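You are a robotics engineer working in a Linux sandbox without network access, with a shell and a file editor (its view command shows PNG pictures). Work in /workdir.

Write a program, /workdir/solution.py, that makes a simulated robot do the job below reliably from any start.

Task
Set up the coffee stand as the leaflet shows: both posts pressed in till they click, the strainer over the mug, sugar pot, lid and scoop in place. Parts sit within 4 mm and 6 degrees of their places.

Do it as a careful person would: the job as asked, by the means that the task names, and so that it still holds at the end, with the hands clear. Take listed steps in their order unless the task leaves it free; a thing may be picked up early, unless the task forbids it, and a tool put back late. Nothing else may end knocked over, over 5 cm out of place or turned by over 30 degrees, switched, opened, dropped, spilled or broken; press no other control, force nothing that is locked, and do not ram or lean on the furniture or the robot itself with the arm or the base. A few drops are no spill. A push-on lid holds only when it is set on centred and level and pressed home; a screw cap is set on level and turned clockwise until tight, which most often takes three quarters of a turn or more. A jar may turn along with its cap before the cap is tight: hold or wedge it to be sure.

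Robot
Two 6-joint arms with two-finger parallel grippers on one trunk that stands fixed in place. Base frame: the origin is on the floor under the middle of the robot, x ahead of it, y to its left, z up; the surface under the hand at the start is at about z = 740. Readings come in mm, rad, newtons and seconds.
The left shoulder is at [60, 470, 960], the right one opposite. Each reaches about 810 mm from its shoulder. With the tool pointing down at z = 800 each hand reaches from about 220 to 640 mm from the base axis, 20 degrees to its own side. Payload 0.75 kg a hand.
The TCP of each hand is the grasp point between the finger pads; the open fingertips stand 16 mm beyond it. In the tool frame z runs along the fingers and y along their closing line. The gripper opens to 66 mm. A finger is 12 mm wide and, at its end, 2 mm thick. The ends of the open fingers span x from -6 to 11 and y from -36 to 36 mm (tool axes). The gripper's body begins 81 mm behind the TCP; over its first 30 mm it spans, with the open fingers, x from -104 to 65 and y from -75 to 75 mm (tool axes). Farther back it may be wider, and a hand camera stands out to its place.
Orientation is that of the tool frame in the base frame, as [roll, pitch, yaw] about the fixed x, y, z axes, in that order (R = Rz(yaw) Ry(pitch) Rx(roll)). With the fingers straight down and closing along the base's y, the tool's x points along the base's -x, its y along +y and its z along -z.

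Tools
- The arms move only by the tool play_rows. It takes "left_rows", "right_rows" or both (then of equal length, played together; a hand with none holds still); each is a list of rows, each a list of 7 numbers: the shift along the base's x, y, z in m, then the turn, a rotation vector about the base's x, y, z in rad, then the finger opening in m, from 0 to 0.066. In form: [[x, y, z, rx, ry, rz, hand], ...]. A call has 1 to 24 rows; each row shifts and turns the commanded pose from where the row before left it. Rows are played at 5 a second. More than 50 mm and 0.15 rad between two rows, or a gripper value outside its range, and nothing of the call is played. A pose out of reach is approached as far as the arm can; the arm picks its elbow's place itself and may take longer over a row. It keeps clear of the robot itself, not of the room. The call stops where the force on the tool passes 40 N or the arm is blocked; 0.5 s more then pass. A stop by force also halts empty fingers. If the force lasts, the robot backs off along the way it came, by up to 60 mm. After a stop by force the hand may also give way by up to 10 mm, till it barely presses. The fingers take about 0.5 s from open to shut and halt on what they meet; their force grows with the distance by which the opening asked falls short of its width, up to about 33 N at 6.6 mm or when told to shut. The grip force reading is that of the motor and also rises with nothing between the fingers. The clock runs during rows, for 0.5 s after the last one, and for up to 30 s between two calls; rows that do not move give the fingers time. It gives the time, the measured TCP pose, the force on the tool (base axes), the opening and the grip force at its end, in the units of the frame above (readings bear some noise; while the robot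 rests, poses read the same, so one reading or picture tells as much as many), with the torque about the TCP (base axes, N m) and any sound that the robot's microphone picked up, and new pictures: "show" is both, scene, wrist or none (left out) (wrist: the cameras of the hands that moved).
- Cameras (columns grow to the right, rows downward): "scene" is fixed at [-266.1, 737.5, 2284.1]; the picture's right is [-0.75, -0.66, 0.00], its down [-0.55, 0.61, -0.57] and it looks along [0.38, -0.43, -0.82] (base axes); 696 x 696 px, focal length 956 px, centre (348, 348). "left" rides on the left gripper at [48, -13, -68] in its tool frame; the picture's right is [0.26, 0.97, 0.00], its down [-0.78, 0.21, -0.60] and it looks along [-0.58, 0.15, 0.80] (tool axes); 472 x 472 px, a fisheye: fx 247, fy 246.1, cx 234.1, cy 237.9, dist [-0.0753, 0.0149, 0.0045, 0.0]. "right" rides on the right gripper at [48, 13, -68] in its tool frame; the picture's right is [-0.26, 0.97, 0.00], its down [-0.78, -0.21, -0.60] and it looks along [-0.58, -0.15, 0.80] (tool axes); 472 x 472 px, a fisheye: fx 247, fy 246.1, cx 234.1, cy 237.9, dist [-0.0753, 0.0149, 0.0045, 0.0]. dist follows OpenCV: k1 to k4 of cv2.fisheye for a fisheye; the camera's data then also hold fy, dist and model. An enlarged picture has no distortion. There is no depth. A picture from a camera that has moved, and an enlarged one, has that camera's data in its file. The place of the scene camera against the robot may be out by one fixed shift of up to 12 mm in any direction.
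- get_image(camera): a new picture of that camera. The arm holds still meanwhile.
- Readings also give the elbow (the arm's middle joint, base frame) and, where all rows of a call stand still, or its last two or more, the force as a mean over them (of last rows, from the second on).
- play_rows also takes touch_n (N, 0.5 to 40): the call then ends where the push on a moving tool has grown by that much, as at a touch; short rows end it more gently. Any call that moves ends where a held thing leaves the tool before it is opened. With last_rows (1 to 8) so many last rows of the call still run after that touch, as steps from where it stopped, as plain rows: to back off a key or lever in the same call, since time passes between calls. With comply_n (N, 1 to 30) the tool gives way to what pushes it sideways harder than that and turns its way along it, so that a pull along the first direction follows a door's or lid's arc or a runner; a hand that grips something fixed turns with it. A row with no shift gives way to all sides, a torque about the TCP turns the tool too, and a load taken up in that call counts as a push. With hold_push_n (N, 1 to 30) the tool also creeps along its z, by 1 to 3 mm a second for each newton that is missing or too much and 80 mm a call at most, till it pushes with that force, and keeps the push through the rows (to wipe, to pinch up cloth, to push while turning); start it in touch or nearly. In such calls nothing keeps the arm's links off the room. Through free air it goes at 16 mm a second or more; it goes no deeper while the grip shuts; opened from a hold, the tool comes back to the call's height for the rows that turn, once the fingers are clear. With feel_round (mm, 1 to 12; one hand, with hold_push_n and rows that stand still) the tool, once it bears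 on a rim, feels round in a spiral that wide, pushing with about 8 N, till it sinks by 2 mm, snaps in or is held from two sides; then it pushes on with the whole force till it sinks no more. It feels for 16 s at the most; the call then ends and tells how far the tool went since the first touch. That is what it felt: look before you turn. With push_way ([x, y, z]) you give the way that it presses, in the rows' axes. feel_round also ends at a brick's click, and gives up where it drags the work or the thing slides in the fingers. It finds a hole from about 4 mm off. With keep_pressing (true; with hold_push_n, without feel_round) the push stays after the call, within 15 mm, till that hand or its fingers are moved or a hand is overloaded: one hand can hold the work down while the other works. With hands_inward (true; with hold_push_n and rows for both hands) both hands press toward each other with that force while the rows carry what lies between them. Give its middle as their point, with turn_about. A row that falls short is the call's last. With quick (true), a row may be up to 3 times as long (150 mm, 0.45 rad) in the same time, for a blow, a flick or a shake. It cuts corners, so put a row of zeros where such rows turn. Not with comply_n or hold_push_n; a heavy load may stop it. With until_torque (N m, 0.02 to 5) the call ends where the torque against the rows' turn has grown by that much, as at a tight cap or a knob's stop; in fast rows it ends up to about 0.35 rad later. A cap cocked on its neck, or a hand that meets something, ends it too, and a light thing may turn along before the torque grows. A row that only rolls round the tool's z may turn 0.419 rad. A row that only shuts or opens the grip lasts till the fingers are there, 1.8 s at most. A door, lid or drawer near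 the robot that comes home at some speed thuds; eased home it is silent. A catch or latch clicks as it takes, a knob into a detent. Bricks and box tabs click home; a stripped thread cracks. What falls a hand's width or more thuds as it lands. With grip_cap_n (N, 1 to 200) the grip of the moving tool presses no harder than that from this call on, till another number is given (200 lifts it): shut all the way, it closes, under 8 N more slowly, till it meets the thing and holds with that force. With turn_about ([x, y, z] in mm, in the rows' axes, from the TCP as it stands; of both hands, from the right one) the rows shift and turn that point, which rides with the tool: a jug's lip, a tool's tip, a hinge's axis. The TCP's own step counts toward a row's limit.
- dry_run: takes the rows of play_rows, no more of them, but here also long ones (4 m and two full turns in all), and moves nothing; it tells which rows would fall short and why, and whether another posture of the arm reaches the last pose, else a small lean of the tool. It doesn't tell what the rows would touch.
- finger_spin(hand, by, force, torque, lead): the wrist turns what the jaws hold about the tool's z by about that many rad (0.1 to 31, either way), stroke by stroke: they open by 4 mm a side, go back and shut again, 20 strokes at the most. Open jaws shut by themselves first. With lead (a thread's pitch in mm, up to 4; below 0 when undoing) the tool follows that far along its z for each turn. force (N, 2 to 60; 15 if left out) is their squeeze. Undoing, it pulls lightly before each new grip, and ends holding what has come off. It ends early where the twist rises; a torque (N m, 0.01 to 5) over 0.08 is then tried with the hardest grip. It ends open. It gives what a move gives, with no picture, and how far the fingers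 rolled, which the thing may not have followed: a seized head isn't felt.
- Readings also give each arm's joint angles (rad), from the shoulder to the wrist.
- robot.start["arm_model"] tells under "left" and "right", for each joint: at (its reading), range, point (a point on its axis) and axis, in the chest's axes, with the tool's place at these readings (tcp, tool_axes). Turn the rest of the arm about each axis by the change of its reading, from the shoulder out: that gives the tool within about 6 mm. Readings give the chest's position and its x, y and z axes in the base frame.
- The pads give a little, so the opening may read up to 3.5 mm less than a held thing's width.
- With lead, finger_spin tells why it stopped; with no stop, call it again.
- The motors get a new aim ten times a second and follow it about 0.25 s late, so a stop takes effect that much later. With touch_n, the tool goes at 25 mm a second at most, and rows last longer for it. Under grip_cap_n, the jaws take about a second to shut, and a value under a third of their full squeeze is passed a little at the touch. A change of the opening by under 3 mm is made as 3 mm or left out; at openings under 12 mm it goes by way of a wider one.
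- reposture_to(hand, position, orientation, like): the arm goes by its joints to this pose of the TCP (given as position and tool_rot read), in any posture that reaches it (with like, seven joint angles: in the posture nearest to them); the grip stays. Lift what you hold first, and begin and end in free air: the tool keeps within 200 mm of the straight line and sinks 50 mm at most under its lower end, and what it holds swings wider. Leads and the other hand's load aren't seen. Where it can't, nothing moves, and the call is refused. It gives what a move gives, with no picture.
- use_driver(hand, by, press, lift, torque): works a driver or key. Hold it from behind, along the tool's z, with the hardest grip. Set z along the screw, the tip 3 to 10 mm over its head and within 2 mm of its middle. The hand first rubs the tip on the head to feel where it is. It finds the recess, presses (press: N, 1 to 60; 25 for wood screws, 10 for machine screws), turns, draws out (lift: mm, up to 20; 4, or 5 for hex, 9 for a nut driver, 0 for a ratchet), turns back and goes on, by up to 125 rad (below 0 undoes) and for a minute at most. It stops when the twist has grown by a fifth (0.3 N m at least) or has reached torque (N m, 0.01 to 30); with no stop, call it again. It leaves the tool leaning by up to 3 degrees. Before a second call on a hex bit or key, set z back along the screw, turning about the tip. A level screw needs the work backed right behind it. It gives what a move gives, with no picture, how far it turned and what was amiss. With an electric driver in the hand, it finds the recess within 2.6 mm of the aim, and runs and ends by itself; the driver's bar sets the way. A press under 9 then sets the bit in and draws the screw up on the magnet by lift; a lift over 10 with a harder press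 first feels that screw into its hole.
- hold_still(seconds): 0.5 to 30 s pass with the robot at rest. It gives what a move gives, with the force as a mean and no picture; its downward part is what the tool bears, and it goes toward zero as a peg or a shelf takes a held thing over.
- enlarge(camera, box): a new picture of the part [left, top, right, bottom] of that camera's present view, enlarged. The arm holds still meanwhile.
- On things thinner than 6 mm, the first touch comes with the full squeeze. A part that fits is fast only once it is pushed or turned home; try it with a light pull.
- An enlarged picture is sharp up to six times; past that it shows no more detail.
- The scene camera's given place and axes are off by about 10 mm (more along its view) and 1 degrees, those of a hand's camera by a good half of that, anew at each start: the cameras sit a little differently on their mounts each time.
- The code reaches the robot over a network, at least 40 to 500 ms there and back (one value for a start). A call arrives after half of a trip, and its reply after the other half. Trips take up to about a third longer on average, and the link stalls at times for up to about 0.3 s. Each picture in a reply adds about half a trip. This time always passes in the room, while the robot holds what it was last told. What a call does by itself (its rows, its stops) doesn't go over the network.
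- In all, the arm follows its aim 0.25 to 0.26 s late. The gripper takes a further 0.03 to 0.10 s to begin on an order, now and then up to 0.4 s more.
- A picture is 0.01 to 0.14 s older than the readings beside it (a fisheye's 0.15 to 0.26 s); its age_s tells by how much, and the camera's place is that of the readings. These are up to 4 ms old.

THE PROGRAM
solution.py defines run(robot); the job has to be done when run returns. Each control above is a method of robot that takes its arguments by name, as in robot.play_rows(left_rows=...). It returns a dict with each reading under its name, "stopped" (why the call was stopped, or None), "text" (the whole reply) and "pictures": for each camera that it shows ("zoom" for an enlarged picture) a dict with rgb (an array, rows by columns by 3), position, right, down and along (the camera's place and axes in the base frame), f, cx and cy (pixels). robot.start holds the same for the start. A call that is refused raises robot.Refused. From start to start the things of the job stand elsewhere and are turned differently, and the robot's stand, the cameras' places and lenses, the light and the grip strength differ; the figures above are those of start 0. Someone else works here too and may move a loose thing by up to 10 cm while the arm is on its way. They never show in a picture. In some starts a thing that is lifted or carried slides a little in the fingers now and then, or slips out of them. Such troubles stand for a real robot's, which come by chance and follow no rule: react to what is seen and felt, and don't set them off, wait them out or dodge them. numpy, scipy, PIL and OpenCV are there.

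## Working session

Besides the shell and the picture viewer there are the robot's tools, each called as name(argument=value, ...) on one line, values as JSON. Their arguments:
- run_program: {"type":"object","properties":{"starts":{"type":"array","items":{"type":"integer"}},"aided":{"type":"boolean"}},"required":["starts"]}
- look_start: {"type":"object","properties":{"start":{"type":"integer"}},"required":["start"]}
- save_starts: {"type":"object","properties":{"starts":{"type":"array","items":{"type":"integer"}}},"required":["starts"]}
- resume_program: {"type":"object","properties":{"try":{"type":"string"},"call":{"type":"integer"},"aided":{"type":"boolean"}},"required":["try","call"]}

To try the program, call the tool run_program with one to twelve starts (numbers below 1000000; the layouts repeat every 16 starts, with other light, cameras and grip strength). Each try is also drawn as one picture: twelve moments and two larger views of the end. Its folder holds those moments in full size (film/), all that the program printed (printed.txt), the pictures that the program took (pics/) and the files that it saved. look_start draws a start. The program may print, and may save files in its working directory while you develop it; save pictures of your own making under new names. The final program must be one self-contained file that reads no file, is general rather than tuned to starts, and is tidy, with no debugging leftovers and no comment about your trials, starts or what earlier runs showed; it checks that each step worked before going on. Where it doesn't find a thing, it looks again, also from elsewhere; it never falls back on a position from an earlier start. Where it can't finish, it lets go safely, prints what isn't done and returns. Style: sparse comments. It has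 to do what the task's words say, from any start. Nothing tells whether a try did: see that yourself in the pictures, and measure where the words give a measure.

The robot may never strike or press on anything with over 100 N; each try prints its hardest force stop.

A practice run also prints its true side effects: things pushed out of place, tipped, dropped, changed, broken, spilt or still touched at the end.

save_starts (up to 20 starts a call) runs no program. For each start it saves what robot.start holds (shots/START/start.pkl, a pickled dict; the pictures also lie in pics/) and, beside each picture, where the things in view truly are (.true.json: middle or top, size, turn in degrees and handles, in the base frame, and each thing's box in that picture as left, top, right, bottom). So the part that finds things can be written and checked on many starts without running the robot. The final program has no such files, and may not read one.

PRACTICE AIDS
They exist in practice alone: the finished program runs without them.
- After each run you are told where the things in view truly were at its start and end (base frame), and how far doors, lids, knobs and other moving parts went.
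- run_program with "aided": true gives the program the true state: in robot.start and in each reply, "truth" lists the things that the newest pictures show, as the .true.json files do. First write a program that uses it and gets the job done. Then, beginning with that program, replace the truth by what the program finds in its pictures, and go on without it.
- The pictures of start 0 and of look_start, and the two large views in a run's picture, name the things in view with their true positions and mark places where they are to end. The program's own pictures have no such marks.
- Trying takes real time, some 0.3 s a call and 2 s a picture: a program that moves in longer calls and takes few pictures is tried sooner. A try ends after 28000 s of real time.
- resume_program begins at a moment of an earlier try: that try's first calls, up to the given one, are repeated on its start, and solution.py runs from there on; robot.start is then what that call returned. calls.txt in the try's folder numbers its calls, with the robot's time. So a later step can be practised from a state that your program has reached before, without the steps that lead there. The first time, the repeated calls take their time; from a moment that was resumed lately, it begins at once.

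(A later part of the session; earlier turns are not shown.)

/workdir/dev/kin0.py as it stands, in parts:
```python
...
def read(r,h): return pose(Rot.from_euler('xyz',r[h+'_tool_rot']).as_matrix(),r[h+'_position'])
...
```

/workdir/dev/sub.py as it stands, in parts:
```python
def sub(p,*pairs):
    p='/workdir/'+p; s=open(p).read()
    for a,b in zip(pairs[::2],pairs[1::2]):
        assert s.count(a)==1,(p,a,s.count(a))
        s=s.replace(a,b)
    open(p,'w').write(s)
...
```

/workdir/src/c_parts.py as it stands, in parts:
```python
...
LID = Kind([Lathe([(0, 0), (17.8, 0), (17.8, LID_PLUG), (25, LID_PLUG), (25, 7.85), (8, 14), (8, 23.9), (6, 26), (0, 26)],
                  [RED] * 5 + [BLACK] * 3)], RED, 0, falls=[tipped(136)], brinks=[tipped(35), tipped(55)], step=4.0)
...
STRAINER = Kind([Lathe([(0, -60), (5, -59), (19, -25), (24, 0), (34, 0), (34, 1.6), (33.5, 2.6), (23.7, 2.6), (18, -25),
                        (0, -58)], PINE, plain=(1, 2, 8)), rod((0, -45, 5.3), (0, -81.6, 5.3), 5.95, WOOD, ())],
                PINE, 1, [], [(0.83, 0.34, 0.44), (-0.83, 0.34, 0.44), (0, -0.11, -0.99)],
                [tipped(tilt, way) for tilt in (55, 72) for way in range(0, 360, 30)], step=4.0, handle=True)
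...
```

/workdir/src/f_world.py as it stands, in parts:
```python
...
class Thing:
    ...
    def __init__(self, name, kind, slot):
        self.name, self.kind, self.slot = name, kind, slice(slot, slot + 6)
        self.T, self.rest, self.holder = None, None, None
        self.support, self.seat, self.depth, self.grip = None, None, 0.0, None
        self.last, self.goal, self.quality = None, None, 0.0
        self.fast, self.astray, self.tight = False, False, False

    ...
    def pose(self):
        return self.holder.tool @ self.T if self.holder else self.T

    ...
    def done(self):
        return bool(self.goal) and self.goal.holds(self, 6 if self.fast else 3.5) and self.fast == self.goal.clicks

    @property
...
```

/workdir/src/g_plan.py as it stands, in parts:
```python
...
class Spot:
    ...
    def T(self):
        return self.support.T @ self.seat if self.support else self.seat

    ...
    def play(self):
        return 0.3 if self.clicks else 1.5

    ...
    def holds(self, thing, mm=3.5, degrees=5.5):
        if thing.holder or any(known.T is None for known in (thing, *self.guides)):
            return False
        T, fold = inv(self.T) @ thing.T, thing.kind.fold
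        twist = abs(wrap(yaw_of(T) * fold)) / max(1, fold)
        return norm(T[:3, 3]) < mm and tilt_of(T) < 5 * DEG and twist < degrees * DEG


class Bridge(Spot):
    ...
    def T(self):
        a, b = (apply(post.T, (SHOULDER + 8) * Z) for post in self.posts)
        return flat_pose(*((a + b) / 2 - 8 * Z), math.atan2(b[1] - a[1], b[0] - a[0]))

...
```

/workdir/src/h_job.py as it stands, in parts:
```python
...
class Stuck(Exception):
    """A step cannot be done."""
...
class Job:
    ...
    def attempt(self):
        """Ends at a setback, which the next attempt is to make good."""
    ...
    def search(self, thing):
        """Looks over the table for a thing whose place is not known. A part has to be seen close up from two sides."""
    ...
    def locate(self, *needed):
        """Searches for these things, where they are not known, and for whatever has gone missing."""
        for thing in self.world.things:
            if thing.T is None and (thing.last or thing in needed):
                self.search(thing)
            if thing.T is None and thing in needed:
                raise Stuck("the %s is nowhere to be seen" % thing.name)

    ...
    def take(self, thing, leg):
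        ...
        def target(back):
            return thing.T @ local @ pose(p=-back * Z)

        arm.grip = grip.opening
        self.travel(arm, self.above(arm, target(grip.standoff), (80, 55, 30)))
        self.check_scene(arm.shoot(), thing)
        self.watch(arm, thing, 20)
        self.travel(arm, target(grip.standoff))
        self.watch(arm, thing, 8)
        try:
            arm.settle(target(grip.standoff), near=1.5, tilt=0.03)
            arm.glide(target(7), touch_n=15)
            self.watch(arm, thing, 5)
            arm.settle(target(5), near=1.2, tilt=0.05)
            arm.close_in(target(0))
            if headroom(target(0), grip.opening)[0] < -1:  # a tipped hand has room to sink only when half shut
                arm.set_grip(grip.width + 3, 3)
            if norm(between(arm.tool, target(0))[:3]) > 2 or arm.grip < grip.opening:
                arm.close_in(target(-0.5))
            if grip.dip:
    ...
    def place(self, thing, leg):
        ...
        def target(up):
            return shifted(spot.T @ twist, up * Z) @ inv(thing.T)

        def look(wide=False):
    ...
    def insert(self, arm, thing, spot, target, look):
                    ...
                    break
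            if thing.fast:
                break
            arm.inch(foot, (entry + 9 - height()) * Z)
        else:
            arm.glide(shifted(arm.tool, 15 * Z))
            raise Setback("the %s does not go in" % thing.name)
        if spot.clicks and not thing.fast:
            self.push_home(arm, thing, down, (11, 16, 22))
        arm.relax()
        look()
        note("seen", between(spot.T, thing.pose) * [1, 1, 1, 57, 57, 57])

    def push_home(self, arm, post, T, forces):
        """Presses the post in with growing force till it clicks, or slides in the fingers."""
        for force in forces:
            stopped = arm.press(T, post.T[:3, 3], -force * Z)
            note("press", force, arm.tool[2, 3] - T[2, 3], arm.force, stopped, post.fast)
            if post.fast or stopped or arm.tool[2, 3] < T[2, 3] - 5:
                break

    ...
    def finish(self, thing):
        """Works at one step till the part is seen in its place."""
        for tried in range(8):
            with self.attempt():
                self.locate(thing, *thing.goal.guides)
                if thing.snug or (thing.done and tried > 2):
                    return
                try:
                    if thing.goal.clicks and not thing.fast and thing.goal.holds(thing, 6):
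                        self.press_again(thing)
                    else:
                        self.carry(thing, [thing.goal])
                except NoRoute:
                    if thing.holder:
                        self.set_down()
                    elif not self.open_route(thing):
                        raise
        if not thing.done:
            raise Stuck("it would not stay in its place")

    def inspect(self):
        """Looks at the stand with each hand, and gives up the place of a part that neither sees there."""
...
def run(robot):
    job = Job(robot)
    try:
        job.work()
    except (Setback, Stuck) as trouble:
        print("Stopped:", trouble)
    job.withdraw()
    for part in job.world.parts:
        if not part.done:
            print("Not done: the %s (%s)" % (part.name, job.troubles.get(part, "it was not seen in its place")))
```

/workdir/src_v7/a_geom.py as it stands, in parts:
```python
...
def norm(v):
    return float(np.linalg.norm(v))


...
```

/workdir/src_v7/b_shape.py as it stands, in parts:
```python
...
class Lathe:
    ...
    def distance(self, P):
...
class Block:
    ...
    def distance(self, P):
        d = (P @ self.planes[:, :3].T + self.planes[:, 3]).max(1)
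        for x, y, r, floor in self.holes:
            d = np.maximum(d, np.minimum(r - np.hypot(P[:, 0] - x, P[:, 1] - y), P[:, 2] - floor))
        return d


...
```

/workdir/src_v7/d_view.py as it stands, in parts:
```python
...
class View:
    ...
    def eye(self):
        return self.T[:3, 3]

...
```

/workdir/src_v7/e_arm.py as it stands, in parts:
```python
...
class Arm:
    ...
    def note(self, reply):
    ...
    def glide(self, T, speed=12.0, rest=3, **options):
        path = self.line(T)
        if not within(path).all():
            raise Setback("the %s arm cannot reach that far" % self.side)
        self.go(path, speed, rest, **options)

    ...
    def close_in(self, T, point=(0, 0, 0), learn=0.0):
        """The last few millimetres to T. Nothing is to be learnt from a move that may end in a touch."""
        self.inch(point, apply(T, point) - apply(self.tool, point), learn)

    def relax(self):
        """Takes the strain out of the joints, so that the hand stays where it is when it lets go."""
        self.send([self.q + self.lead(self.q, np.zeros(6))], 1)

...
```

```bash
cd /workdir && cat > /tmp/seen.py <<'E'
import glob,re,sys,numpy as np,collections
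D=collections.defaultdict(list)
for pat in sys.argv[1:]:
  for r in sorted(glob.glob(f'/workdir/runs/{pat}*')):
    try: L=open(r+'/log.txt').read().split('\n')
    except: continue
    last=None
    for l in L:
        m=re.search(r' seen \[(.*?)\]',l)
        if m: last=[float(x) for x in m[1].split()]
        m=re.search(r'===== (\w+)$',l)
        if m and last: D[m[1].split('_')[0]].append(last); last=None
for k,v in D.items():
    v=np.array(v); print(k, 'lat',np.sort(np.hypot(v[:,0],v[:,1])).round(1).tolist()); print('   z',np.sort(v[:,2]).round(1).tolist()); print('   yaw', np.sort(np.abs(v[:,5])).round(1).tolist()[-8:])
E
python3 /tmp/seen.py 018 019 022
```

```text
mug lat [0.1, 0.2, 0.4, 0.4, 0.5, 0.6, 0.6, 0.7, 0.7, 0.8, 0.9, 0.9, 0.9, 0.9, 0.9, 0.9, 1.0, 1.0, 1.0, 1.0, 1.0, 1.1, 1.1, 1.1, 1.2, 1.3, 1.3, 1.3, 1.3, 1.8]
   z [-0.4, 0.0, 0.2, 0.2, 0.2, 0.3, 0.3, 0.3, 0.3, 0.3, 0.5, 0.5, 0.5, 0.5, 0.5, 0.5, 0.6, 0.6, 0.7, 0.7, 0.7, 0.7, 0.7, 0.8, 0.8, 0.8, 0.9, 1.0, 1.2, 1.2]
   yaw [0.2, 0.2, 0.3, 0.3, 0.3, 0.3, 0.4, 0.5]
pot lat [0.2, 0.5, 0.6, 0.6, 0.7, 0.8, 0.8, 0.8, 0.8, 0.9, 0.9, 1.0, 1.0, 1.1, 1.2, 1.3, 1.3, 1.4, 1.5, 1.6, 1.7, 1.7, 1.7, 1.7, 1.9, 1.9, 2.1, 2.1, 2.3, 3.6]
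   z [-0.6, -0.5, -0.5, -0.3, -0.3, -0.2, -0.2, -0.2, -0.1, -0.1, -0.1, -0.1, 0.0, 0.0, 0.0, 0.0, 0.0, 0.1, 0.1, 0.1, 0.1, 0.2, 0.2, 0.3, 0.3, 0.4, 0.4, 0.8, 1.4, 1.6]
   yaw [139.3, 139.3, 139.4, 159.2, 159.2, 159.2, 159.4, 178.9]
lid lat [0.1, 0.1, 0.6, 0.7, 0.7, 0.8, 0.8, 0.8, 0.9, 0.9, 0.9, 0.9, 1.0, 1.0, 1.0, 1.1, 1.2, 1.2, 1.2, 1.2, 1.3, 1.3, 1.5, 1.6, 1.8, 1.9, 2.0, 2.2, 2.2, 2.5]
   z [-0.3, -0.3, -0.2, -0.2, 0.0, 0.1, 0.1, 0.1, 0.1, 0.2, 0.2, 0.3, 0.3, 0.3, 0.3, 0.3, 0.3, 0.4, 0.4, 0.5, 0.6, 0.6, 0.8, 1.2, 1.2, 1.2, 1.6, 1.7, 2.3, 4.3]
   yaw [149.3, 149.3, 158.9, 159.2, 159.4, 169.0, 169.0, 178.9]
scoop lat [0.1, 0.4, 0.4, 0.4, 0.5, 0.5, 0.5, 0.5, 0.6, 0.6, 0.7, 0.7, 0.8, 0.8, 0.9, 0.9, 0.9, 1.0, 1.0, 1.1, 1.1, 1.4, 1.4, 1.5, 1.6, 2.0, 2.1, 2.7, 2.7, 3.2]
   z [-0.4, -0.3, -0.3, -0.2, -0.2, -0.1, -0.0, -0.0, 0.1, 0.1, 0.2, 0.2, 0.3, 0.3, 0.3, 0.4, 0.4, 0.4, 0.4, 0.4, 0.4, 0.5, 0.5, 0.6, 0.6, 0.9, 1.8, 2.1, 2.1, 3.3]
   yaw [0.3, 0.3, 0.4, 0.4, 0.4, 0.5, 0.7, 0.8]
post lat [0.1, 0.1, 0.2, 0.3, 0.3, 0.3, 0.3, 0.4, 0.4, 0.4, 0.4, 0.4, 0.4, 0.4, 0.5, 0.5, 0.5, 0.5, 0.5, 0.5, 0.6, 0.6, 0.7, 0.7, 0.8, 0.9, 0.9, 0.9, 1.0, 1.0, 1.1, 1.2, 1.2, 1.2, 1.5, 1.7, 1.8, 1.9, 1.9, 2.0, 2.1, 2.1, 2.3, 2.3, 2.5, 2.5, 2.8, 3.0, 3.7, 3.8, 4.5, 4.7, 4.8, 5.1, 6.0, 6.4, 7.1, 7.8]
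   z [-10.2, -8.5, -7.4, -7.2, -7.1, -6.7, -6.4, -6.2, -5.7, -4.6, -4.1, -1.5, -1.1, -0.9, -0.9, -0.8, -0.6, -0.5, -0.3, -0.1, -0.1, -0.0, 0.1, 0.1, 0.2, 0.2, 0.3, 0.4, 0.4, 0.5, 0.5, 0.5, 0.5, 0.5, 0.5, 0.5, 0.6, 0.6, 0.6, 0.6, 0.6, 0.7, 0.7, 0.7, 0.8, 0.8, 0.8, 0.8, 0.8, 0.8, 1.0, 1.1, 1.2, 1.2, 1.2, 1.3, 1.7, 1.7]
   yaw [168.9, 168.9, 169.0, 169.1, 169.4, 169.4, 178.8, 179.1]
yoke lat [0.1, 0.2, 0.3, 0.4, 0.4, 0.4, 0.5, 0.5, 0.6, 0.6, 0.6, 0.7, 0.7, 0.7, 0.7, 0.7, 0.9, 1.0, 1.1, 1.1, 1.2, 1.4, 1.4, 1.5, 1.6, 1.8, 1.9, 2.1, 2.5, 3.4]
   z [-0.7, -0.6, -0.6, -0.4, -0.3, -0.3, -0.0, -0.0, 0.1, 0.1, 0.1, 0.2, 0.2, 0.2, 0.3, 0.3, 0.3, 0.5, 0.5, 0.7, 0.7, 0.8, 0.9, 0.9, 1.0, 1.1, 1.2, 1.3, 1.6, 2.9]
   yaw [179.0, 179.0, 179.0, 179.0, 179.0, 179.0, 179.0, 179.0]
strainer lat [0.6, 1.0, 1.0, 1.1, 1.2, 1.3, 1.3, 1.4, 1.6, 1.7, 1.8, 1.8, 1.9, 2.0, 2.0, 2.0, 2.0, 2.0, 2.1, 2.2, 2.3, 2.3, 2.4, 2.5, 2.6, 2.8, 3.0, 3.1, 3.1, 3.2, 3.7]
   z [-1.2, -0.1, 1.2, 1.4, 1.5, 1.5, 1.6, 1.7, 1.7, 1.7, 1.8, 1.8, 1.8, 1.8, 1.8, 1.8, 1.9, 1.9, 2.0, 2.1, 2.1, 2.1, 2.4, 2.5, 3.2, 3.3, 3.5, 3.9, 4.5, 5.1, 5.9]
   yaw [0.5, 0.6, 0.7, 0.7, 0.8, 0.8, 0.9, 0.9]
```

```bash
cd /workdir && cp -r src src_v8 && cat > /tmp/e.py <<'E'
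exec(open('dev/sub.py').read())
sub('src/h_job.py',
"""            self.push_home(arm, thing, down, (11, 16, 22))
        arm.relax()
""",
"""            self.push_home(arm, thing, down, (11, 16, 22))
        elif spot is thing.goal and thing.kind in (LID, STRAINER):
            self.centre(arm, thing, target, look)
        arm.relax()
""",
"""    def push_home(self, arm, post, T, forces):
""",
'''    def centre(self, arm, thing, target, look):
        """Lifts the held thing a little and sets it down anew, till it sits in the middle of its play."""
        for _ in range(3):
            look()
            note("  centre", (thing.pose - thing.goal.T)[:3, 3], arm.force)
            if norm((thing.pose - thing.goal.T)[:2, 3]) < 1.4:
                return
            for up, learn in ((5, 0.7), (3, 0), (-1, 0)):
                arm.close_in(target(up), thing.T[:3, 3], learn)

    def push_home(self, arm, post, T, forces):
''',
"arm.glide(target(7), touch_n=15)", "arm.glide(target(7), touch_n=24)",
'''        """Works at one step till the part is seen in its place."""
        for tried in range(8):
            with self.attempt():
                self.locate(thing, *thing.goal.guides)
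                if thing.snug or (thing.done and tried > 2):
                    return
''',
'''        """Works at one step till the part is seen in its place."""
        thing.checked = False
        for tried in range(8):
            with self.attempt():
                self.locate(thing, *thing.goal.guides)
                if thing.snug or (thing.done and tried > 2):
                    break
''',
'''            raise Stuck("it would not stay in its place")
''',
'''            raise Stuck("it would not stay in its place")
        thing.checked = True
''')
sub('src/f_world.py',
"self.fast, self.astray, self.tight = False, False, False",
"self.fast, self.astray, self.tight, self.checked = False, False, False, False",
'''        return bool(self.goal) and self.goal.holds(self, 6 if self.fast else 3.5) and self.fast == self.goal.clicks
''',
'''        """Once a close look has checked the place, the rougher looks from afar count only if they differ much."""
        limits = (6, 7) if self.fast or self.checked else (3.5, 5.5)
        return bool(self.goal) and self.goal.holds(self, *limits) and self.fast == self.goal.clicks
''')
E
python3 /tmp/e.py && cat src/a_geom.py src/b_shape.py src/d_view.py
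```

```text
"""Sets up the coffee stand: plans each move on a model of the table, guides it by the hand cameras."""
import contextlib
import functools
import itertools
import math

import cv2
import numpy as np
from scipy import fft
from scipy.linalg import block_diag
from scipy.spatial import ConvexHull, cKDTree
from scipy.spatial.transform import Rotation

PI = math.pi
DEG = PI / 180
X, Y, Z = np.eye(3)
DOWN = np.diag([-1.0, 1.0, -1.0])


# ---------------------------------------------------------------- poses

def rotv(v):
    return cv2.Rodrigues(np.asarray(v, float))[0]


def logr(R):
    return Rotation.from_matrix(R).as_rotvec()


def rot_z(a):
    c, s = math.cos(a), math.sin(a)
    return np.array([[c, -s, 0], [s, c, 0], [0, 0, 1.0]])


def rot_y(a):
    c, s = math.cos(a), math.sin(a)
    return np.array([[c, 0, s], [0, 1.0, 0], [-s, 0, c]])


def pose(R=None, p=(0, 0, 0)):
    T = np.eye(4)
    if R is not None:
        T[:3, :3] = R
    T[:3, 3] = p
    return T


def flat_pose(x, y, z, yaw=0.0):
    return pose(rot_z(yaw), (x, y, z))


def inv(T):
    return pose(T[:3, :3].T, -T[:3, :3].T @ T[:3, 3])


def apply(T, P):
    return np.asarray(P, float) @ T[:3, :3].T + T[:3, 3]


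def shifted(T, d):
    return pose(T[:3, :3], T[:3, 3] + d)


def nudged(T, x):
    """T moved by x[:3] and turned by x[3:] about its own origin, both in world axes."""
    return pose(rotv(x[3:]) @ T[:3, :3], T[:3, 3] + x[:3])


def between(A, B):
    return np.r_[B[:3, 3] - A[:3, 3], logr(B[:3, :3] @ A[:3, :3].T)]


def norm(v):
    return float(np.linalg.norm(v))


def unit(v):
    v = np.asarray(v, float)
    return v / (np.linalg.norm(v, axis=-1, keepdims=True) + 1e-12)


def wrap(a):
    return (a + PI) % (2 * PI) - PI


def yaw_of(T):
    return math.atan2(T[1, 0] - T[0, 1], T[0, 0] + T[1, 1])


def tilt_of(T):
    return math.acos(min(1.0, max(-1.0, T[2, 2])))


def turn_between(a, b):
    c = np.cross(a, b)
    if norm(c) < 1e-9 and np.dot(a, b) < 0:
        return rotv(PI * unit(np.cross(a, [0.6, 0.8, 0.01])))
    return rotv(unit(c) * math.atan2(norm(c), np.dot(a, b)))


# ---------------------------------------------------------------- shapes

TABLE, WOOD, PINE, RED, WHITE, BLACK, NAVY, HOLE, STEEL, SHADE = range(10)


class Lathe:
    """A body of revolution about z; the profile runs with the material on its left."""

    def __init__(self, profile, paint, at=None, solid=True, plain=()):
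        self.prof = np.array(profile, float)
        self.at = np.eye(4) if at is None else at
        self.solid, self.plain = solid, plain
        self.paint = np.broadcast_to(paint, len(profile) - 1)
        self.a, self.d = self.prof[:-1], np.diff(self.prof, axis=0)
        self.len2 = (self.d ** 2).sum(1)
        n = unit(self.d[:, ::-1] * [1, -1])
        n[np.abs(n[:, 0]) < 1e-4, 0] = 1e-4
        self.n, self.c = n, (n * self.a).sum(1)
        lo, hi = self.prof[:, 1].min(), self.prof[:, 1].max()
        self.mid = np.array([0, 0, (lo + hi) / 2])
        self.radius = math.hypot(self.prof[:, 0].max(), (hi - lo) / 2)

    def hit(self, o, D):
        nr, nz = self.n.T
        e = self.c - nz * o[2]
        A = np.outer(D[:, 0] ** 2 + D[:, 1] ** 2, nr ** 2) - np.outer(D[:, 2] ** 2, nz ** 2) + 1e-15
        B = np.outer(D[:, :2] @ o[:2], nr ** 2) + np.outer(D[:, 2], e * nz)
        disc = B * B - A * (nr ** 2 * (o[:2] @ o[:2]) - e * e)
        root = np.sqrt(np.maximum(disc, 0))
        t = np.stack([(-B - root) / A, (-B + root) / A])
        z = o[2] + t * D[:, 2:]
        r = np.hypot(o[0] + t * D[:, :1], o[1] + t * D[:, 1:2])
        u = ((r - self.a[:, 0]) * self.d[:, 0] + (z - self.a[:, 1]) * self.d[:, 1]) / self.len2
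        ok = (disc >= 0) & (t > 1) & (u >= 0) & (u <= 1) & (np.abs(nr * r + nz * z - self.c) < 0.05)
        t = np.where(ok, t, np.inf).min(0)
        k = t.argmin(1)
        t = t[np.arange(len(D)), k]
        out = unit(o[:2] + np.minimum(t, 1e4)[:, None] * D[:, :2])
        return t, self.paint[k], np.c_[out * nr[k, None], nz[k]]

    def edges(self, eye, step):
        P, W = [], []
        for i, (r, z) in enumerate(self.prof):
            inner = 0 < i < len(self.n)
            if r < 0.5 or i in self.plain or (inner and self.n[i - 1] @ self.n[i] > 0.97
                                              and self.paint[i - 1] == self.paint[i]):
                continue
            a = np.linspace(0, 2 * PI, max(12, int(2 * PI * r / step)), endpoint=False)
            P.append(np.c_[r * np.cos(a), r * np.sin(a), z + 0 * a])
            W.append(np.c_[-np.sin(a), np.cos(a), 0 * a])
        far, way = math.hypot(eye[0], eye[1]) + 1e-9, math.atan2(eye[1], eye[0])
        for a, d, n, c in zip(self.a, self.d, self.n, self.c):
            cos = (c - n[1] * eye[2]) / (n[0] * far)
            if n[0] > 0.05 and abs(cos) < 1:
                count = max(1, int(norm(d) / step + 0.5))
                line = a + np.outer((np.arange(count) + 0.5) / count, d)
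                for phi in (way - math.acos(cos), way + math.acos(cos)):
                    spread = np.array([[math.cos(phi), math.sin(phi), 0], [0, 0, 1]])
                    P.append(line @ spread)
                    W.append(np.tile(unit(d) @ spread, (count, 1)))
        return P, W

    def surface(self, step):
        rings = [a + d * u for a, d in zip(self.a, self.d) for u in np.arange(0, 1, 1 / math.ceil(norm(d) / step))]
        turns = [np.linspace(0, 2 * PI, int(2 * PI * r / step) + 3, endpoint=False) for r, _ in rings]
        return np.vstack([np.c_[r * np.cos(a), r * np.sin(a), z + 0 * a] for (r, z), a in zip(rings, turns)])

    def distance(self, P):
        q = np.c_[np.hypot(P[:, 0], P[:, 1]), P[:, 2]][:, None] - self.a
        u = np.clip((q * self.d).sum(2) / self.len2, 0, 1)
        gap = np.sqrt(((q - u[..., None] * self.d) ** 2).sum(2).min(1))
        v = q[..., 1] / np.where(self.d[:, 1] == 0, 1e-12, self.d[:, 1])
        inside = ((v >= 0) & (v < 1) & (v * self.d[:, 0] > q[..., 0])).sum(1) % 2
        return np.where(inside, -gap, gap)


class Block:
    """A convex body, with round holes (x, y, r, floor z) sunk along its z."""

    def __init__(self, corners, paint, at=None, holes=(), solid=True):
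        self.corners = np.array(corners, float)
        self.at = np.eye(4) if at is None else at
        self.paint, self.holes, self.solid = paint, holes, solid
        hull = ConvexHull(self.corners)
        eq = hull.equations
        self.planes = eq[np.unique(eq.round(5), axis=0, return_index=True)[1]]
        self.lines = sorted({tuple(sorted(np.delete(s, k))) for i, s in enumerate(hull.simplices) for k in range(3)
                             if eq[i, :3] @ eq[hull.neighbors[i, k], :3] < 0.9999})
        self.mid = (self.corners.min(0) + self.corners.max(0)) / 2
        self.radius = np.linalg.norm(self.corners - self.mid, axis=1).max()

    def hit(self, o, D):
        slope = D @ self.planes[:, :3].T + 1e-12
        t = -(self.planes[:, :3] @ o + self.planes[:, 3]) / slope
        enter = np.where(slope < 0, t, -np.inf)
        k, near = enter.argmax(1), enter.max(1)
        ok = (near < np.where(slope > 0, t, np.inf).min(1)) & (near > 1)
        for x, y, r, _ in self.holes:
            ok &= np.hypot(o[0] + near * D[:, 0] - x, o[1] + near * D[:, 1] - y) > r
        return np.where(ok, near, np.inf), np.full(len(D), self.paint), self.planes[k, :3]

    def edges(self, eye, step):
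        P, W = [], []
        for i, j in self.lines:
            a, d = self.corners[i], self.corners[j] - self.corners[i]
            count = max(1, int(norm(d) / step + 0.5))
            P.append(a + np.outer((np.arange(count) + 0.5) / count, d))
            W.append(np.tile(unit(d), (count, 1)))
        return P, W

    def surface(self, step):
        grid = np.arange(-self.radius, self.radius, step * 1.2)
        grid = np.stack(np.meshgrid(grid, grid, 0), -1).reshape(-1, 3)
        P = [self.corners] + self.edges(None, step)[0]
        for n, c in zip(self.planes[:, :3], self.planes[:, 3]):
            face = self.mid - n * (n @ self.mid + c) + grid @ turn_between(Z, n).T
            P.append(face[self.distance(face) < 1e-3])
        return np.vstack(P)

    def distance(self, P):
        d = (P @ self.planes[:, :3].T + self.planes[:, 3]).max(1)
        for x, y, r, floor in self.holes:
            d = np.maximum(d, np.minimum(r - np.hypot(P[:, 0] - x, P[:, 1] - y), P[:, 2] - floor))
        return d


def box(x0, x1, y0, y1, z0, z1, paint, holes=()):
    parts = [Block(list(itertools.product((x0, x1), (y0, y1), (z0, z1))), paint, holes=holes)]
    for x, y, r, floor in holes:
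        wall = [(r, z1), (r, max(floor, z0))] + [(0, floor)] * (floor > z0)
        deep = z1 - max(floor, z0) > r
        parts.append(Lathe(wall, HOLE if deep else paint, pose(p=(x, y, 0)), solid=False,
                           plain=(1,) * (deep and floor > z0)))
    return parts


def rod(a, b, r, paint, plain=(1, 2)):
    d = np.subtract(b, a)
    return Lathe([(0, 0), (r, 0), (r, norm(d)), (0, norm(d))], paint, pose(turn_between(Z, unit(d)), a), plain=plain)


def cast(bodies, eye, D):
    """First hits of rays on (parts, pose) bodies: distance, paint, normal and the body's number."""
    t = np.full(len(D), np.inf)
    paint, normal, owner = np.zeros(len(D), int), np.zeros((len(D), 3)), np.full(len(D), -1)
    for number, (parts, T) in enumerate(bodies):
        for part in parts:
            F = T @ part.at
            mid = apply(F, part.mid) - eye
            near = np.flatnonzero(mid @ mid - np.maximum(D @ mid, 0) ** 2 < part.radius ** 2 + 1)
            if len(near):
                s, p, n = part.hit((eye - F[:3, 3]) @ F[:3, :3], D[near] @ F[:3, :3])
                first = s < t[near]
                k = near[first]
                t[k], paint[k], normal[k], owner[k] = s[first], p[first], n[first] @ F[:3, :3].T, number
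    return t, paint, normal, owner


def edge_points(parts, eye, step):
    P, W = [], []
    for part in parts:
        p, w = part.edges(apply(inv(part.at), eye), step)
        if p:
            P.append(apply(part.at, np.vstack(p)))
            W.append(np.vstack(w) @ part.at[:3, :3].T)
    return np.vstack(P), np.vstack(W)


def distance(parts, T, P, within=1e9):
    d = np.full(len(P), float(within))
    for part in parts:
        if part.solid:
            L = apply(inv(T @ part.at), P)
            near = ((L - part.mid) ** 2).sum(1) < (part.radius + within) ** 2
            if near.any():
                d[near] = np.minimum(d[near], part.distance(L[near]))
    return d


# ---------------------------------------------------------------- pictures

PAINT_TONES = np.array([[0, -0.21, 0.08], [-0.5, 0.42, -0.35], [-0.1, 0.17, -0.42], [-0.7, 1.1, -0.05], [0, 0, -0.04],
                        [-1.6, -0.04, 0], [-1.1, -0.25, 0.45], [-1.5, 0.3, -0.25], [-0.2, -0.17, 0.08], [-0.4, 0.08, -0.12]])


def step_up(x, lo, hi):
    return np.clip((x - lo) / (hi - lo), 0, 1)


def tones(rgb):
    """Log brightness, log red/green and log blue/green."""
    log = np.log(rgb + 8)
    return np.stack([np.log((rgb.mean(-1) + 8) / 170), log[..., 0] - log[..., 1], log[..., 2] - log[..., 1]], -1)


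def paint_scores(rgb):
    """How well each colour suits each paint, from 0 to 1."""
    L, a, b = np.moveaxis(tones(rgb), -1, 0)
    warm = a - b
    yellow = step_up(-b - 0.25 * a, -0.02, 0.1)
    S = np.empty(L.shape + (10,), np.float32)
    S[..., TABLE] = step_up(-warm, -0.06, 0.08) * step_up(-b, -0.5, -0.35) * step_up(L, -1.7, -1.2)
    S[..., WOOD] = step_up(a, 0.03, 0.2) * np.maximum(yellow, step_up(-a, -0.4, -0.25)) * step_up(a + 0.55 * b, 0.0, 0.08)
    S[..., PINE] = step_up(-b, 0.05, 0.2) * step_up(a, -0.05, 0.04) * step_up(-a - 0.55 * b, -0.08, 0.02)
    S[..., RED] = step_up(a, 0.1, 0.5) * (1 - yellow * step_up(-a, -1.1, -0.8))
    S[..., WHITE] = step_up(warm, -0.26, -0.12) * step_up(-warm, -0.4, -0.25) * step_up(L, -1.2, -0.8)
    S[..., BLACK] = step_up(-np.abs(warm), -0.45, -0.25) * step_up(-L, 0.55, 1.0)
    S[..., NAVY] = step_up(b, 0.17, 0.3) * step_up(-L, 0.2, 0.5)
    S[..., HOLE] = step_up(-L, 0.5, 1.0)
    S[..., STEEL] = 0.5
    S[..., SHADE] = step_up(warm, -0.2, -0.08) * step_up(-warm, -0.6, -0.4)
    return S


class View:
    """An enlarged picture from a hand camera, whose pose (x right, y down, z ahead) follows the calibration."""

    def __init__(self, picture, arm):
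        self.arm, self.q, self.opening = arm, arm.q.copy(), arm.opening
        self.f, self.centre = picture["f"], np.array([picture["cx"], picture["cy"]])
        self.raw = picture["rgb"]
        self.size = len(self.raw)
        self.develop()
        self.locate()

    def develop(self):
        self.rgb = cv2.GaussianBlur(self.raw.astype(np.float32), (0, 0), 0.7) * np.float32(self.arm.white)
        self.S = paint_scores(self.rgb)

    def locate(self):
        self.tool = self.arm.tool_at(self.q)
        self.T = self.tool @ self.arm.camera

    @property
    def eye(self):
        return self.T[:3, 3]

    def project(self, P):
        C = (P - self.eye) @ self.T[:3, :3]
        return self.centre + self.f * C[..., :2] / np.maximum(C[..., 2:], 1.0)

    def rays(self, uv):
        uv = (np.asarray(uv, float) - self.centre) / self.f
        return unit(np.c_[uv, np.ones(len(uv))]) @ self.T[:3, :3].T

    def on_plane(self, uv, z):
        D = self.rays(uv)
        return self.eye + D * ((z - self.eye[2]) / np.minimum(D[:, 2], -0.05))[:, None]

    def inside(self, uv, margin=2):
        return ((uv > margin) & (uv < self.size - margin)).all(-1)

    def sample(self, uv):
        uv = (uv - 0.5).astype(np.float32)
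        return cv2.remap(self.rgb, uv[..., 0], uv[..., 1], cv2.INTER_LINEAR, borderMode=cv2.BORDER_REPLICATE)

    def score(self, uv, paint):
        ij = np.clip(uv.astype(int), 0, self.size - 1)
        return self.S[ij[..., 1], ij[..., 0], paint]


class Outline:
    """The edges of a body that a view should show, with the paint on either side of each."""

    def __init__(self, view, parts, T, others=(), pixels=6.0, margin=2):
        self.view = view
        local_eye = apply(inv(T), view.eye)
        gap = np.min([norm(local_eye - apply(p.at, p.mid)) for p in parts])
        self.step = float(np.clip(pixels * gap / view.f, 0.8, 8))
        L, W = edge_points(parts, local_eye, self.step)
        P = apply(T, L)
        uv = view.project(P)
        along = view.project(P + 0.1 * W @ T[:3, :3].T) - uv
        keep = view.inside(uv, margin) & ((P - view.eye) @ view.T[:3, 2] > 10)
        self.id = np.flatnonzero(keep)
        L, P, uv, n = L[keep], P[keep], uv[keep], unit(along[keep])[:, ::-1] * [1, -1]
        depth = np.linalg.norm(P - view.eye, axis=1)
        off = n * np.clip(0.3 * view.f / depth, 0.4, 1.2)[:, None]
        hits = cast([(parts, T)] + list(others), view.eye, view.rays(np.vstack([uv - off, uv + off])))
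        t, paint, normal, owner = (h.reshape(2, len(P), *h.shape[1:]) for h in hits)
        t = np.minimum(t, 1e4)
        seen = ((owner == 0) & (np.abs(t - depth) < 4)).any(0) & (t > depth - 4).all(0)
        seen &= ~((owner > 0) & (t < depth - 1)).any(0)
        crease = np.abs((normal[0] * normal[1]).sum(1)) < 0.9
        jump = np.abs(t[0] - t[1]) > 4
        differ = paint[0] != paint[1]
        keep = seen & (differ | crease | jump)
        self.id, self.L, self.uv, self.n, self.paint = self.id[keep], L[keep], uv[keep], n[keep], paint[:, keep]
        self.own = owner[:, keep] == 0
        self.outward = self.own[0] * 1.0 - self.own[1]
        self.bold = differ[keep]
        self.weight = np.where(differ, 1.0, np.where(jump, 0.45, 0.25))[keep]

    def __len__(self):
        return len(self.L)

    def search(self, reach):
        """The three likeliest edges across each point: their offsets in pixels and their strengths."""
        s = np.arange(-reach - 3, reach + 4.0)
        uv = self.uv[:, None] + self.n[:, None] * s[:, None]
        side = self.n[:, None, ::-1] * [1.3, -1.3]
        F = (self.view.sample(uv) + self.view.sample(uv + side) + self.view.sample(uv - side)) / 3
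        G = F[:, 4:-2] - F[:, 2:-4]
        grey = G.mean(2)
        grad = np.sqrt(0.5 * grey ** 2 + 1.5 * ((G - grey[..., None]) ** 2).sum(2))
        change = tones(F[:, 5:-1]) - tones(F[:, 1:-5])
        expected = PAINT_TONES[self.paint[1]] - PAINT_TONES[self.paint[0]]
        cue = expected * np.where(np.isin(self.paint, (BLACK, HOLE, NAVY)).any(0)[:, None], 1, [0.1, 1, 1])
        agree = (change * unit(cue)[:, None]).sum(2)
        gate = np.where(self.bold[:, None], 0.1 + 0.9 * step_up(agree, -0.04, 0.08), 1)
        S = paint_scores(F)
        k = np.arange(len(self))
        first, second = S[k, :, self.paint[0]], S[k, :, self.paint[1]]
        for own, suits in zip(self.own, (np.maximum(first[:, :-6], first[:, 1:-5]),
                                         np.maximum(second[:, 6:], second[:, 5:-1]))):
            gate = gate * np.where(own[:, None], 0.4 + 0.6 * suits, 0.6 + 0.4 * suits)
        mid, before, after = grad[:, 1:-1], grad[:, :-2], grad[:, 2:]
        peak = (mid >= before) & (mid > after) & self.view.inside(uv[:, 4:-4], 1)
        sharp = mid / (F[:, 4:-4].mean(2) + 30)
        power = peak * gate[:, 1:-1] * sharp ** 2 / (sharp ** 2 + 0.04 ** 2) * (0.6 + 0.4 * step_up(sharp, 0, 0.25))
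        where = s[4:-4] + 0.5 * (before - after) / np.minimum(before - 2 * mid + after, -1e-6)
        best = np.argsort(-power, axis=1)[:, :3]
        self.found, self.power = where[k[:, None], best], power[k[:, None], best]

    def match(self, T, sigma, swell=0.0):
        """Distance from each point of the body at T to its likeliest edge, and the trust in that edge."""
        now = ((self.view.project(apply(T, self.L)) - self.uv) * self.n).sum(1) + swell * self.outward
        miss = self.found - now[:, None]
        trust = self.power / (1 + (miss / sigma) ** 2) ** 2
        k = np.arange(len(self)), trust.argmax(1)
        return miss[k], trust[k] * self.weight

    def slopes(self, T):
        P = apply(T, self.L)
        C = (P - self.view.eye) @ self.view.T[:3, :3]
        g = np.c_[self.n, -(self.n * C[:, :2]).sum(1) / C[:, 2]] * self.view.f / C[:, 2:] @ self.view.T[:3, :3].T
        return np.c_[g, np.cross(P - T[:3, 3], g), self.outward]

    def overlap(self, shifts, gap):
        """For each shift in the picture, how well the paints on both sides of the edges agree."""
        k = np.flatnonzero(self.bold)
        k = k[::len(k) // 150 + 1]
        if len(k) < 5:
            return np.zeros(len(shifts))
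        total = 0
        for i, sign in ((0, -1), (1, 1)):
            uv = self.uv[k] + shifts[:, None]
            here = self.view.score(uv + sign * gap * self.n[k], self.paint[i, k])
            there = self.view.score(uv - sign * gap * self.n[k], self.paint[i, k])
            counts = np.where(self.own[i, k], 1.0, 0.4) * self.view.inside(uv)
            total = total + ((here - 0.6 * there) * counts).mean(1)
        return total / 1.4


class Fit:
    """A pose with its covariance. Quality is the share of the outline found; that has cover points and a length in mm."""

    def __init__(self, T, cov=None, quality=0.0, cover=0.0, step=0.0):
        self.T, self.cov, self.quality, self.cover, self.length = T, cov, quality, cover, cover * step


def slide(view, parts, T, others, reach, margin=2):
    """Moves the body across the picture, by up to reach mm, to where its colours agree best."""
    outline = Outline(view, parts, T, others, margin=margin)
    if len(outline) < 8:
        return T, 0.0
    middle = apply(T, outline.L.mean(0))
    depth = (middle - view.eye) @ view.T[:3, 2]
    span = reach * view.f / depth
    best = np.zeros(2)
    for stride, count in ((max(span / 12, 1.5), 12), (max(span / 36, 1.0), 3)):
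        grid = np.arange(-count, count + 1) * stride
        shifts = best + np.stack(np.meshgrid(grid, grid), -1).reshape(-1, 2)
        shifts = shifts[np.linalg.norm(shifts, axis=1) < span * 1.1 + 2]
        scores = outline.overlap(shifts, max(2.0, 0.8 * stride)) - 0.03 * (shifts ** 2).sum(1) / span ** 2
        best = shifts[scores.argmax()]
    ray = view.rays([view.project(middle) + best])[0]
    return shifted(T, view.eye + ray * norm(middle - view.eye) - middle), scores.max()


def refine(view, parts, T, prior, cov, others, reaches=(12, 7, 4)):
    """The pose whose outline lies best on the view's edges; the prior with its covariance holds it back.

    Light makes outlines swell or shrink by a pixel or so. That is fitted too, lest it be taken for nearness."""
    stiff, swell = block_diag(np.linalg.inv(cov), 1 / 0.7 ** 2), 0.0
    for reach in reaches:
        outline = Outline(view, parts, T, others)
        if len(outline) < 6:
            return Fit(T)
        outline.search(reach)
        for sigma in np.geomspace(reach * 0.7, max(1.0, reach * 0.25), 6):
            miss, trust = outline.match(T, sigma, swell)
            J = outline.slopes(T)
            trust = trust * min(1.0, 150 / len(outline)) / (0.6 * sigma) ** 2
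            info = stiff + J.T @ (J * trust[:, None])
            step = np.linalg.solve(info, stiff @ np.r_[between(T, prior), -swell] + J.T @ (miss * trust))
            T, swell = nudged(T, step[:6]), float(np.clip(swell + step[6], -1.5, 1.5))
    miss, trust = outline.match(T, 2.0, swell)
    weight = outline.weight ** 2
    found = np.minimum(trust / outline.weight / 0.45, 1) * (np.abs(miss) < 2)
    return Fit(T, np.linalg.inv(info)[:6, :6], found @ weight / weight.sum(), weight.sum(), outline.step)
```

```bash
cd /workdir && grep -n "distance(\|\.solid\|solid=" src/*.py dev/*.py | grep -v "^src/b_shape" ; grep -n "note(\|# dbg" src/*.py | grep -v "self.note(\|def note"
```

```text
dev/sol_012.py:107:    def __init__(self, profile, paint, at=None, solid=True, plain=()):
dev/sol_012.py:110:        self.solid, self.plain = solid, plain
dev/sol_012.py:166:    def distance(self, P):
dev/sol_012.py:178:    def __init__(self, corners, paint, at=None, holes=(), solid=True):
dev/sol_012.py:181:        self.paint, self.holes, self.solid = paint, holes, solid
dev/sol_012.py:215:            P.append(face[self.distance(face) < 1e-3])
dev/sol_012.py:218:    def distance(self, P):
dev/sol_012.py:230:        parts.append(Lathe(wall, HOLE if deep else paint, pose(p=(x, y, 0)), solid=False,
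dev/sol_012.py:267:def distance(parts, T, P, within=1e9):
dev/sol_012.py:270:        if part.solid:
dev/sol_012.py:274:                d[near] = np.minimum(d[near], part.distance(L[near]))
dev/sol_013.py:108:    def __init__(self, profile, paint, at=None, solid=True, plain=()):
dev/sol_013.py:111:        self.solid, self.plain = solid, plain
dev/sol_013.py:167:    def distance(self, P):
dev/sol_013.py:179:    def __init__(self, corners, paint, at=None, holes=(), solid=True):
dev/sol_013.py:182:        self.paint, self.holes, self.solid = paint, holes, solid
dev/sol_013.py:216:            P.append(face[self.distance(face) < 1e-3])
dev/sol_013.py:219:    def distance(self, P):
dev/sol_013.py:231:        parts.append(Lathe(wall, HOLE if deep else paint, pose(p=(x, y, 0)), solid=False,
dev/sol_013.py:268:def distance(parts, T, P, within=1e9):
dev/sol_013.py:271:        if part.solid:
dev/sol_013.py:275:                d[near] = np.minimum(d[near], part.distance(L[near]))
src/e_arm.py:102:        self.force = np.array(reply.get(side + "_mean force", reply[side + "_contact_force"]), float)  # dbg
src/f_world.py:211:        thing.fit = fit  # dbg
src/f_world.py:252:        note("  sides", *[f"{f.quality:.2f}/{f.cover:.0f}" for f in fits])
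src/f_world.py:363:        note("  seated", thing.name, np.round(scores, 2).tolist())
src/f_world.py:435:        self.leaflet.worth = scores.max()  # dbg
src/f_world.py:514:        self.results = results  # dbg
src/g_plan.py:440:            leg.gap = least_gap  # dbg
src/h_job.py:33:            note("SETBACK", setback)
src/h_job.py:216:            note("  at", between(arm.tool, target(0))[:3], arm.force)
src/h_job.py:297:                note("  stair", height() - entry, (thing.pose[:3, 3] - spot.T[:3, 3] - aside)[:2])
src/h_job.py:302:                note("  stair", height() - entry, (thing.pose[:3, 3] - spot.T[:3, 3] - aside)[:2])
src/h_job.py:305:                note("  nudge", height() - entry)
src/h_job.py:307:            note("entry", height() - entry, (thing.pose[:3, 3] - spot.T[:3, 3])[:2], arm.force)
src/h_job.py:311:                note("down", height(), arm.force)
src/h_job.py:316:                    note("pressed", height(), arm.force)
src/h_job.py:331:        note("seen", between(spot.T, thing.pose) * [1, 1, 1, 57, 57, 57])
src/h_job.py:337:            note("  centre", (thing.pose - thing.goal.T)[:3, 3], arm.force)
src/h_job.py:347:            note("press", force, arm.tool[2, 3] - T[2, 3], arm.force, stopped, post.fast)
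src/h_job.py:360:        note("drawn", post.pose[:3, 3] - start, post.pose[2, 3] - TABLE_Z, arm.force)
src/h_job.py:574:                        note("=====", thing.name)
src/h_job.py:576:                        note("=====", thing.name, stuck)
```

```bash
cd /workdir && cat > /tmp/e.py <<'E'
exec(open('dev/sub.py').read())
s=open('src/b_shape.py').read()
a=s.index("\n    def distance(self, P):\n        q = np.c_"); b=s.index("\n\nclass Block:")
s=s[:a]+s[b:]
a=s.index("\n\ndef distance(parts"); s=s[:a]
open('src/b_shape.py','w').write(s)
sub('src/b_shape.py',
"at=None, solid=True, plain=()", "at=None, plain=()",
"        self.solid, self.plain = solid, plain\n        self.paint = np.broadcast_to(paint, len(profile) - 1)", "        self.paint, self.plain = np.broadcast_to(paint, len(profile) - 1), plain",
"at=None, holes=(), solid=True", "holes=()",
"""        self.corners = np.array(corners, float)
        self.at = np.eye(4) if at is None else at
        self.paint, self.holes, self.solid = paint, holes, solid
""","""        self.corners, self.at = np.array(corners, float), np.eye(4)
        self.paint, self.holes = paint, holes
""",
"""pose(p=(x, y, 0)), solid=False,
                           plain=(1,) * (deep and floor > z0)))""","""pose(p=(x, y, 0)), plain=(1,) * (deep and floor > z0)))""")
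sub('src/h_job.py', "    except (Setback, Stuck) as trouble:\n", "    except (Setback, Stuck, ArithmeticError, ValueError) as trouble:\n        note('=====', 'ABORT', traceback.format_exc())\n")
E
python3 /tmp/e.py && tail -5 src/b_shape.py && grep -n "Block(" src/*.py
cat > dev/build.py <<'E'
import glob,re,ast,sys,collections
s=''.join(open(f).read() for f in sorted(glob.glob('/workdir/src/*.py')))
s='\n'.join(l for l in s.split('\n') if not l.endswith('# dbg') and not l.lstrip().startswith('note('))
t=ast.parse(s)
used=collections.Counter()
for n in ast.walk(t):
    if isinstance(n,ast.Name) and isinstance(n.ctx,ast.Load): used[n.id]+=1
    if isinstance(n,ast.Attribute) and isinstance(n.ctx,ast.Load): used[n.attr]+=1
for n in ast.walk(t):
    names=[]
    if isinstance(n,(ast.FunctionDef,ast.ClassDef)): names=[n.name]
    if isinstance(n,ast.Name) and isinstance(n.ctx,ast.Store): names=[n.id]
    if isinstance(n,ast.Attribute) and isinstance(n.ctx,ast.Store): names=[n.attr]
    if isinstance(n,ast.alias): names=[n.name]
    for x in names:
        if not used[x] and x not in('_','run') and not x.startswith('__'): print('unused',x,getattr(n,'lineno',0))
    if isinstance(n,ast.FunctionDef):
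        loads={m.id for m in ast.walk(n) if isinstance(m,ast.Name) and isinstance(m.ctx,ast.Load)}
        for x in [a.arg for a in n.args.args]+[m.id for m in ast.walk(n) if isinstance(m,ast.Name) and isinstance(m.ctx,ast.Store)]:
            if x not in loads and x not in('_','self'): print('unused local',n.name,x)
open(sys.argv[1],'w').write(s); print(len(s.split('\n')),'lines, longest',max(map(len,s.split('\n'))))
E
python3 dev/build.py /tmp/final.py; sh dev/mk.sh; python3 -c "
import importlib.util,sys
exec(open('/tmp/final.py').read()); print('ok')"
```

```text
        p, w = part.edges(apply(inv(part.at), eye), step)
        if p:
            P.append(apply(part.at, np.vstack(p)))
            W.append(np.vstack(w) @ part.at[:3, :3].T)
    return np.vstack(P), np.vstack(W)
src/b_shape.py:118:    parts = [Block(list(itertools.product((x0, x1), (y0, y1), (z0, z1))), paint, holes=holes)]
src/c_parts.py:83:LEAFLET = Kind([Block([(x, y, z) for x, z in ((-130, 0), (0, 266), (130, 0)) for y in (-210, 210)], WHITE)], WHITE, 2,
src/c_parts.py:99:    return [Block(finger_corners(opening, side, near, far), BLACK) for side in (1, -1)]
unused numpy 8
unused local edges eye
2470 lines, longest 140
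ok
```

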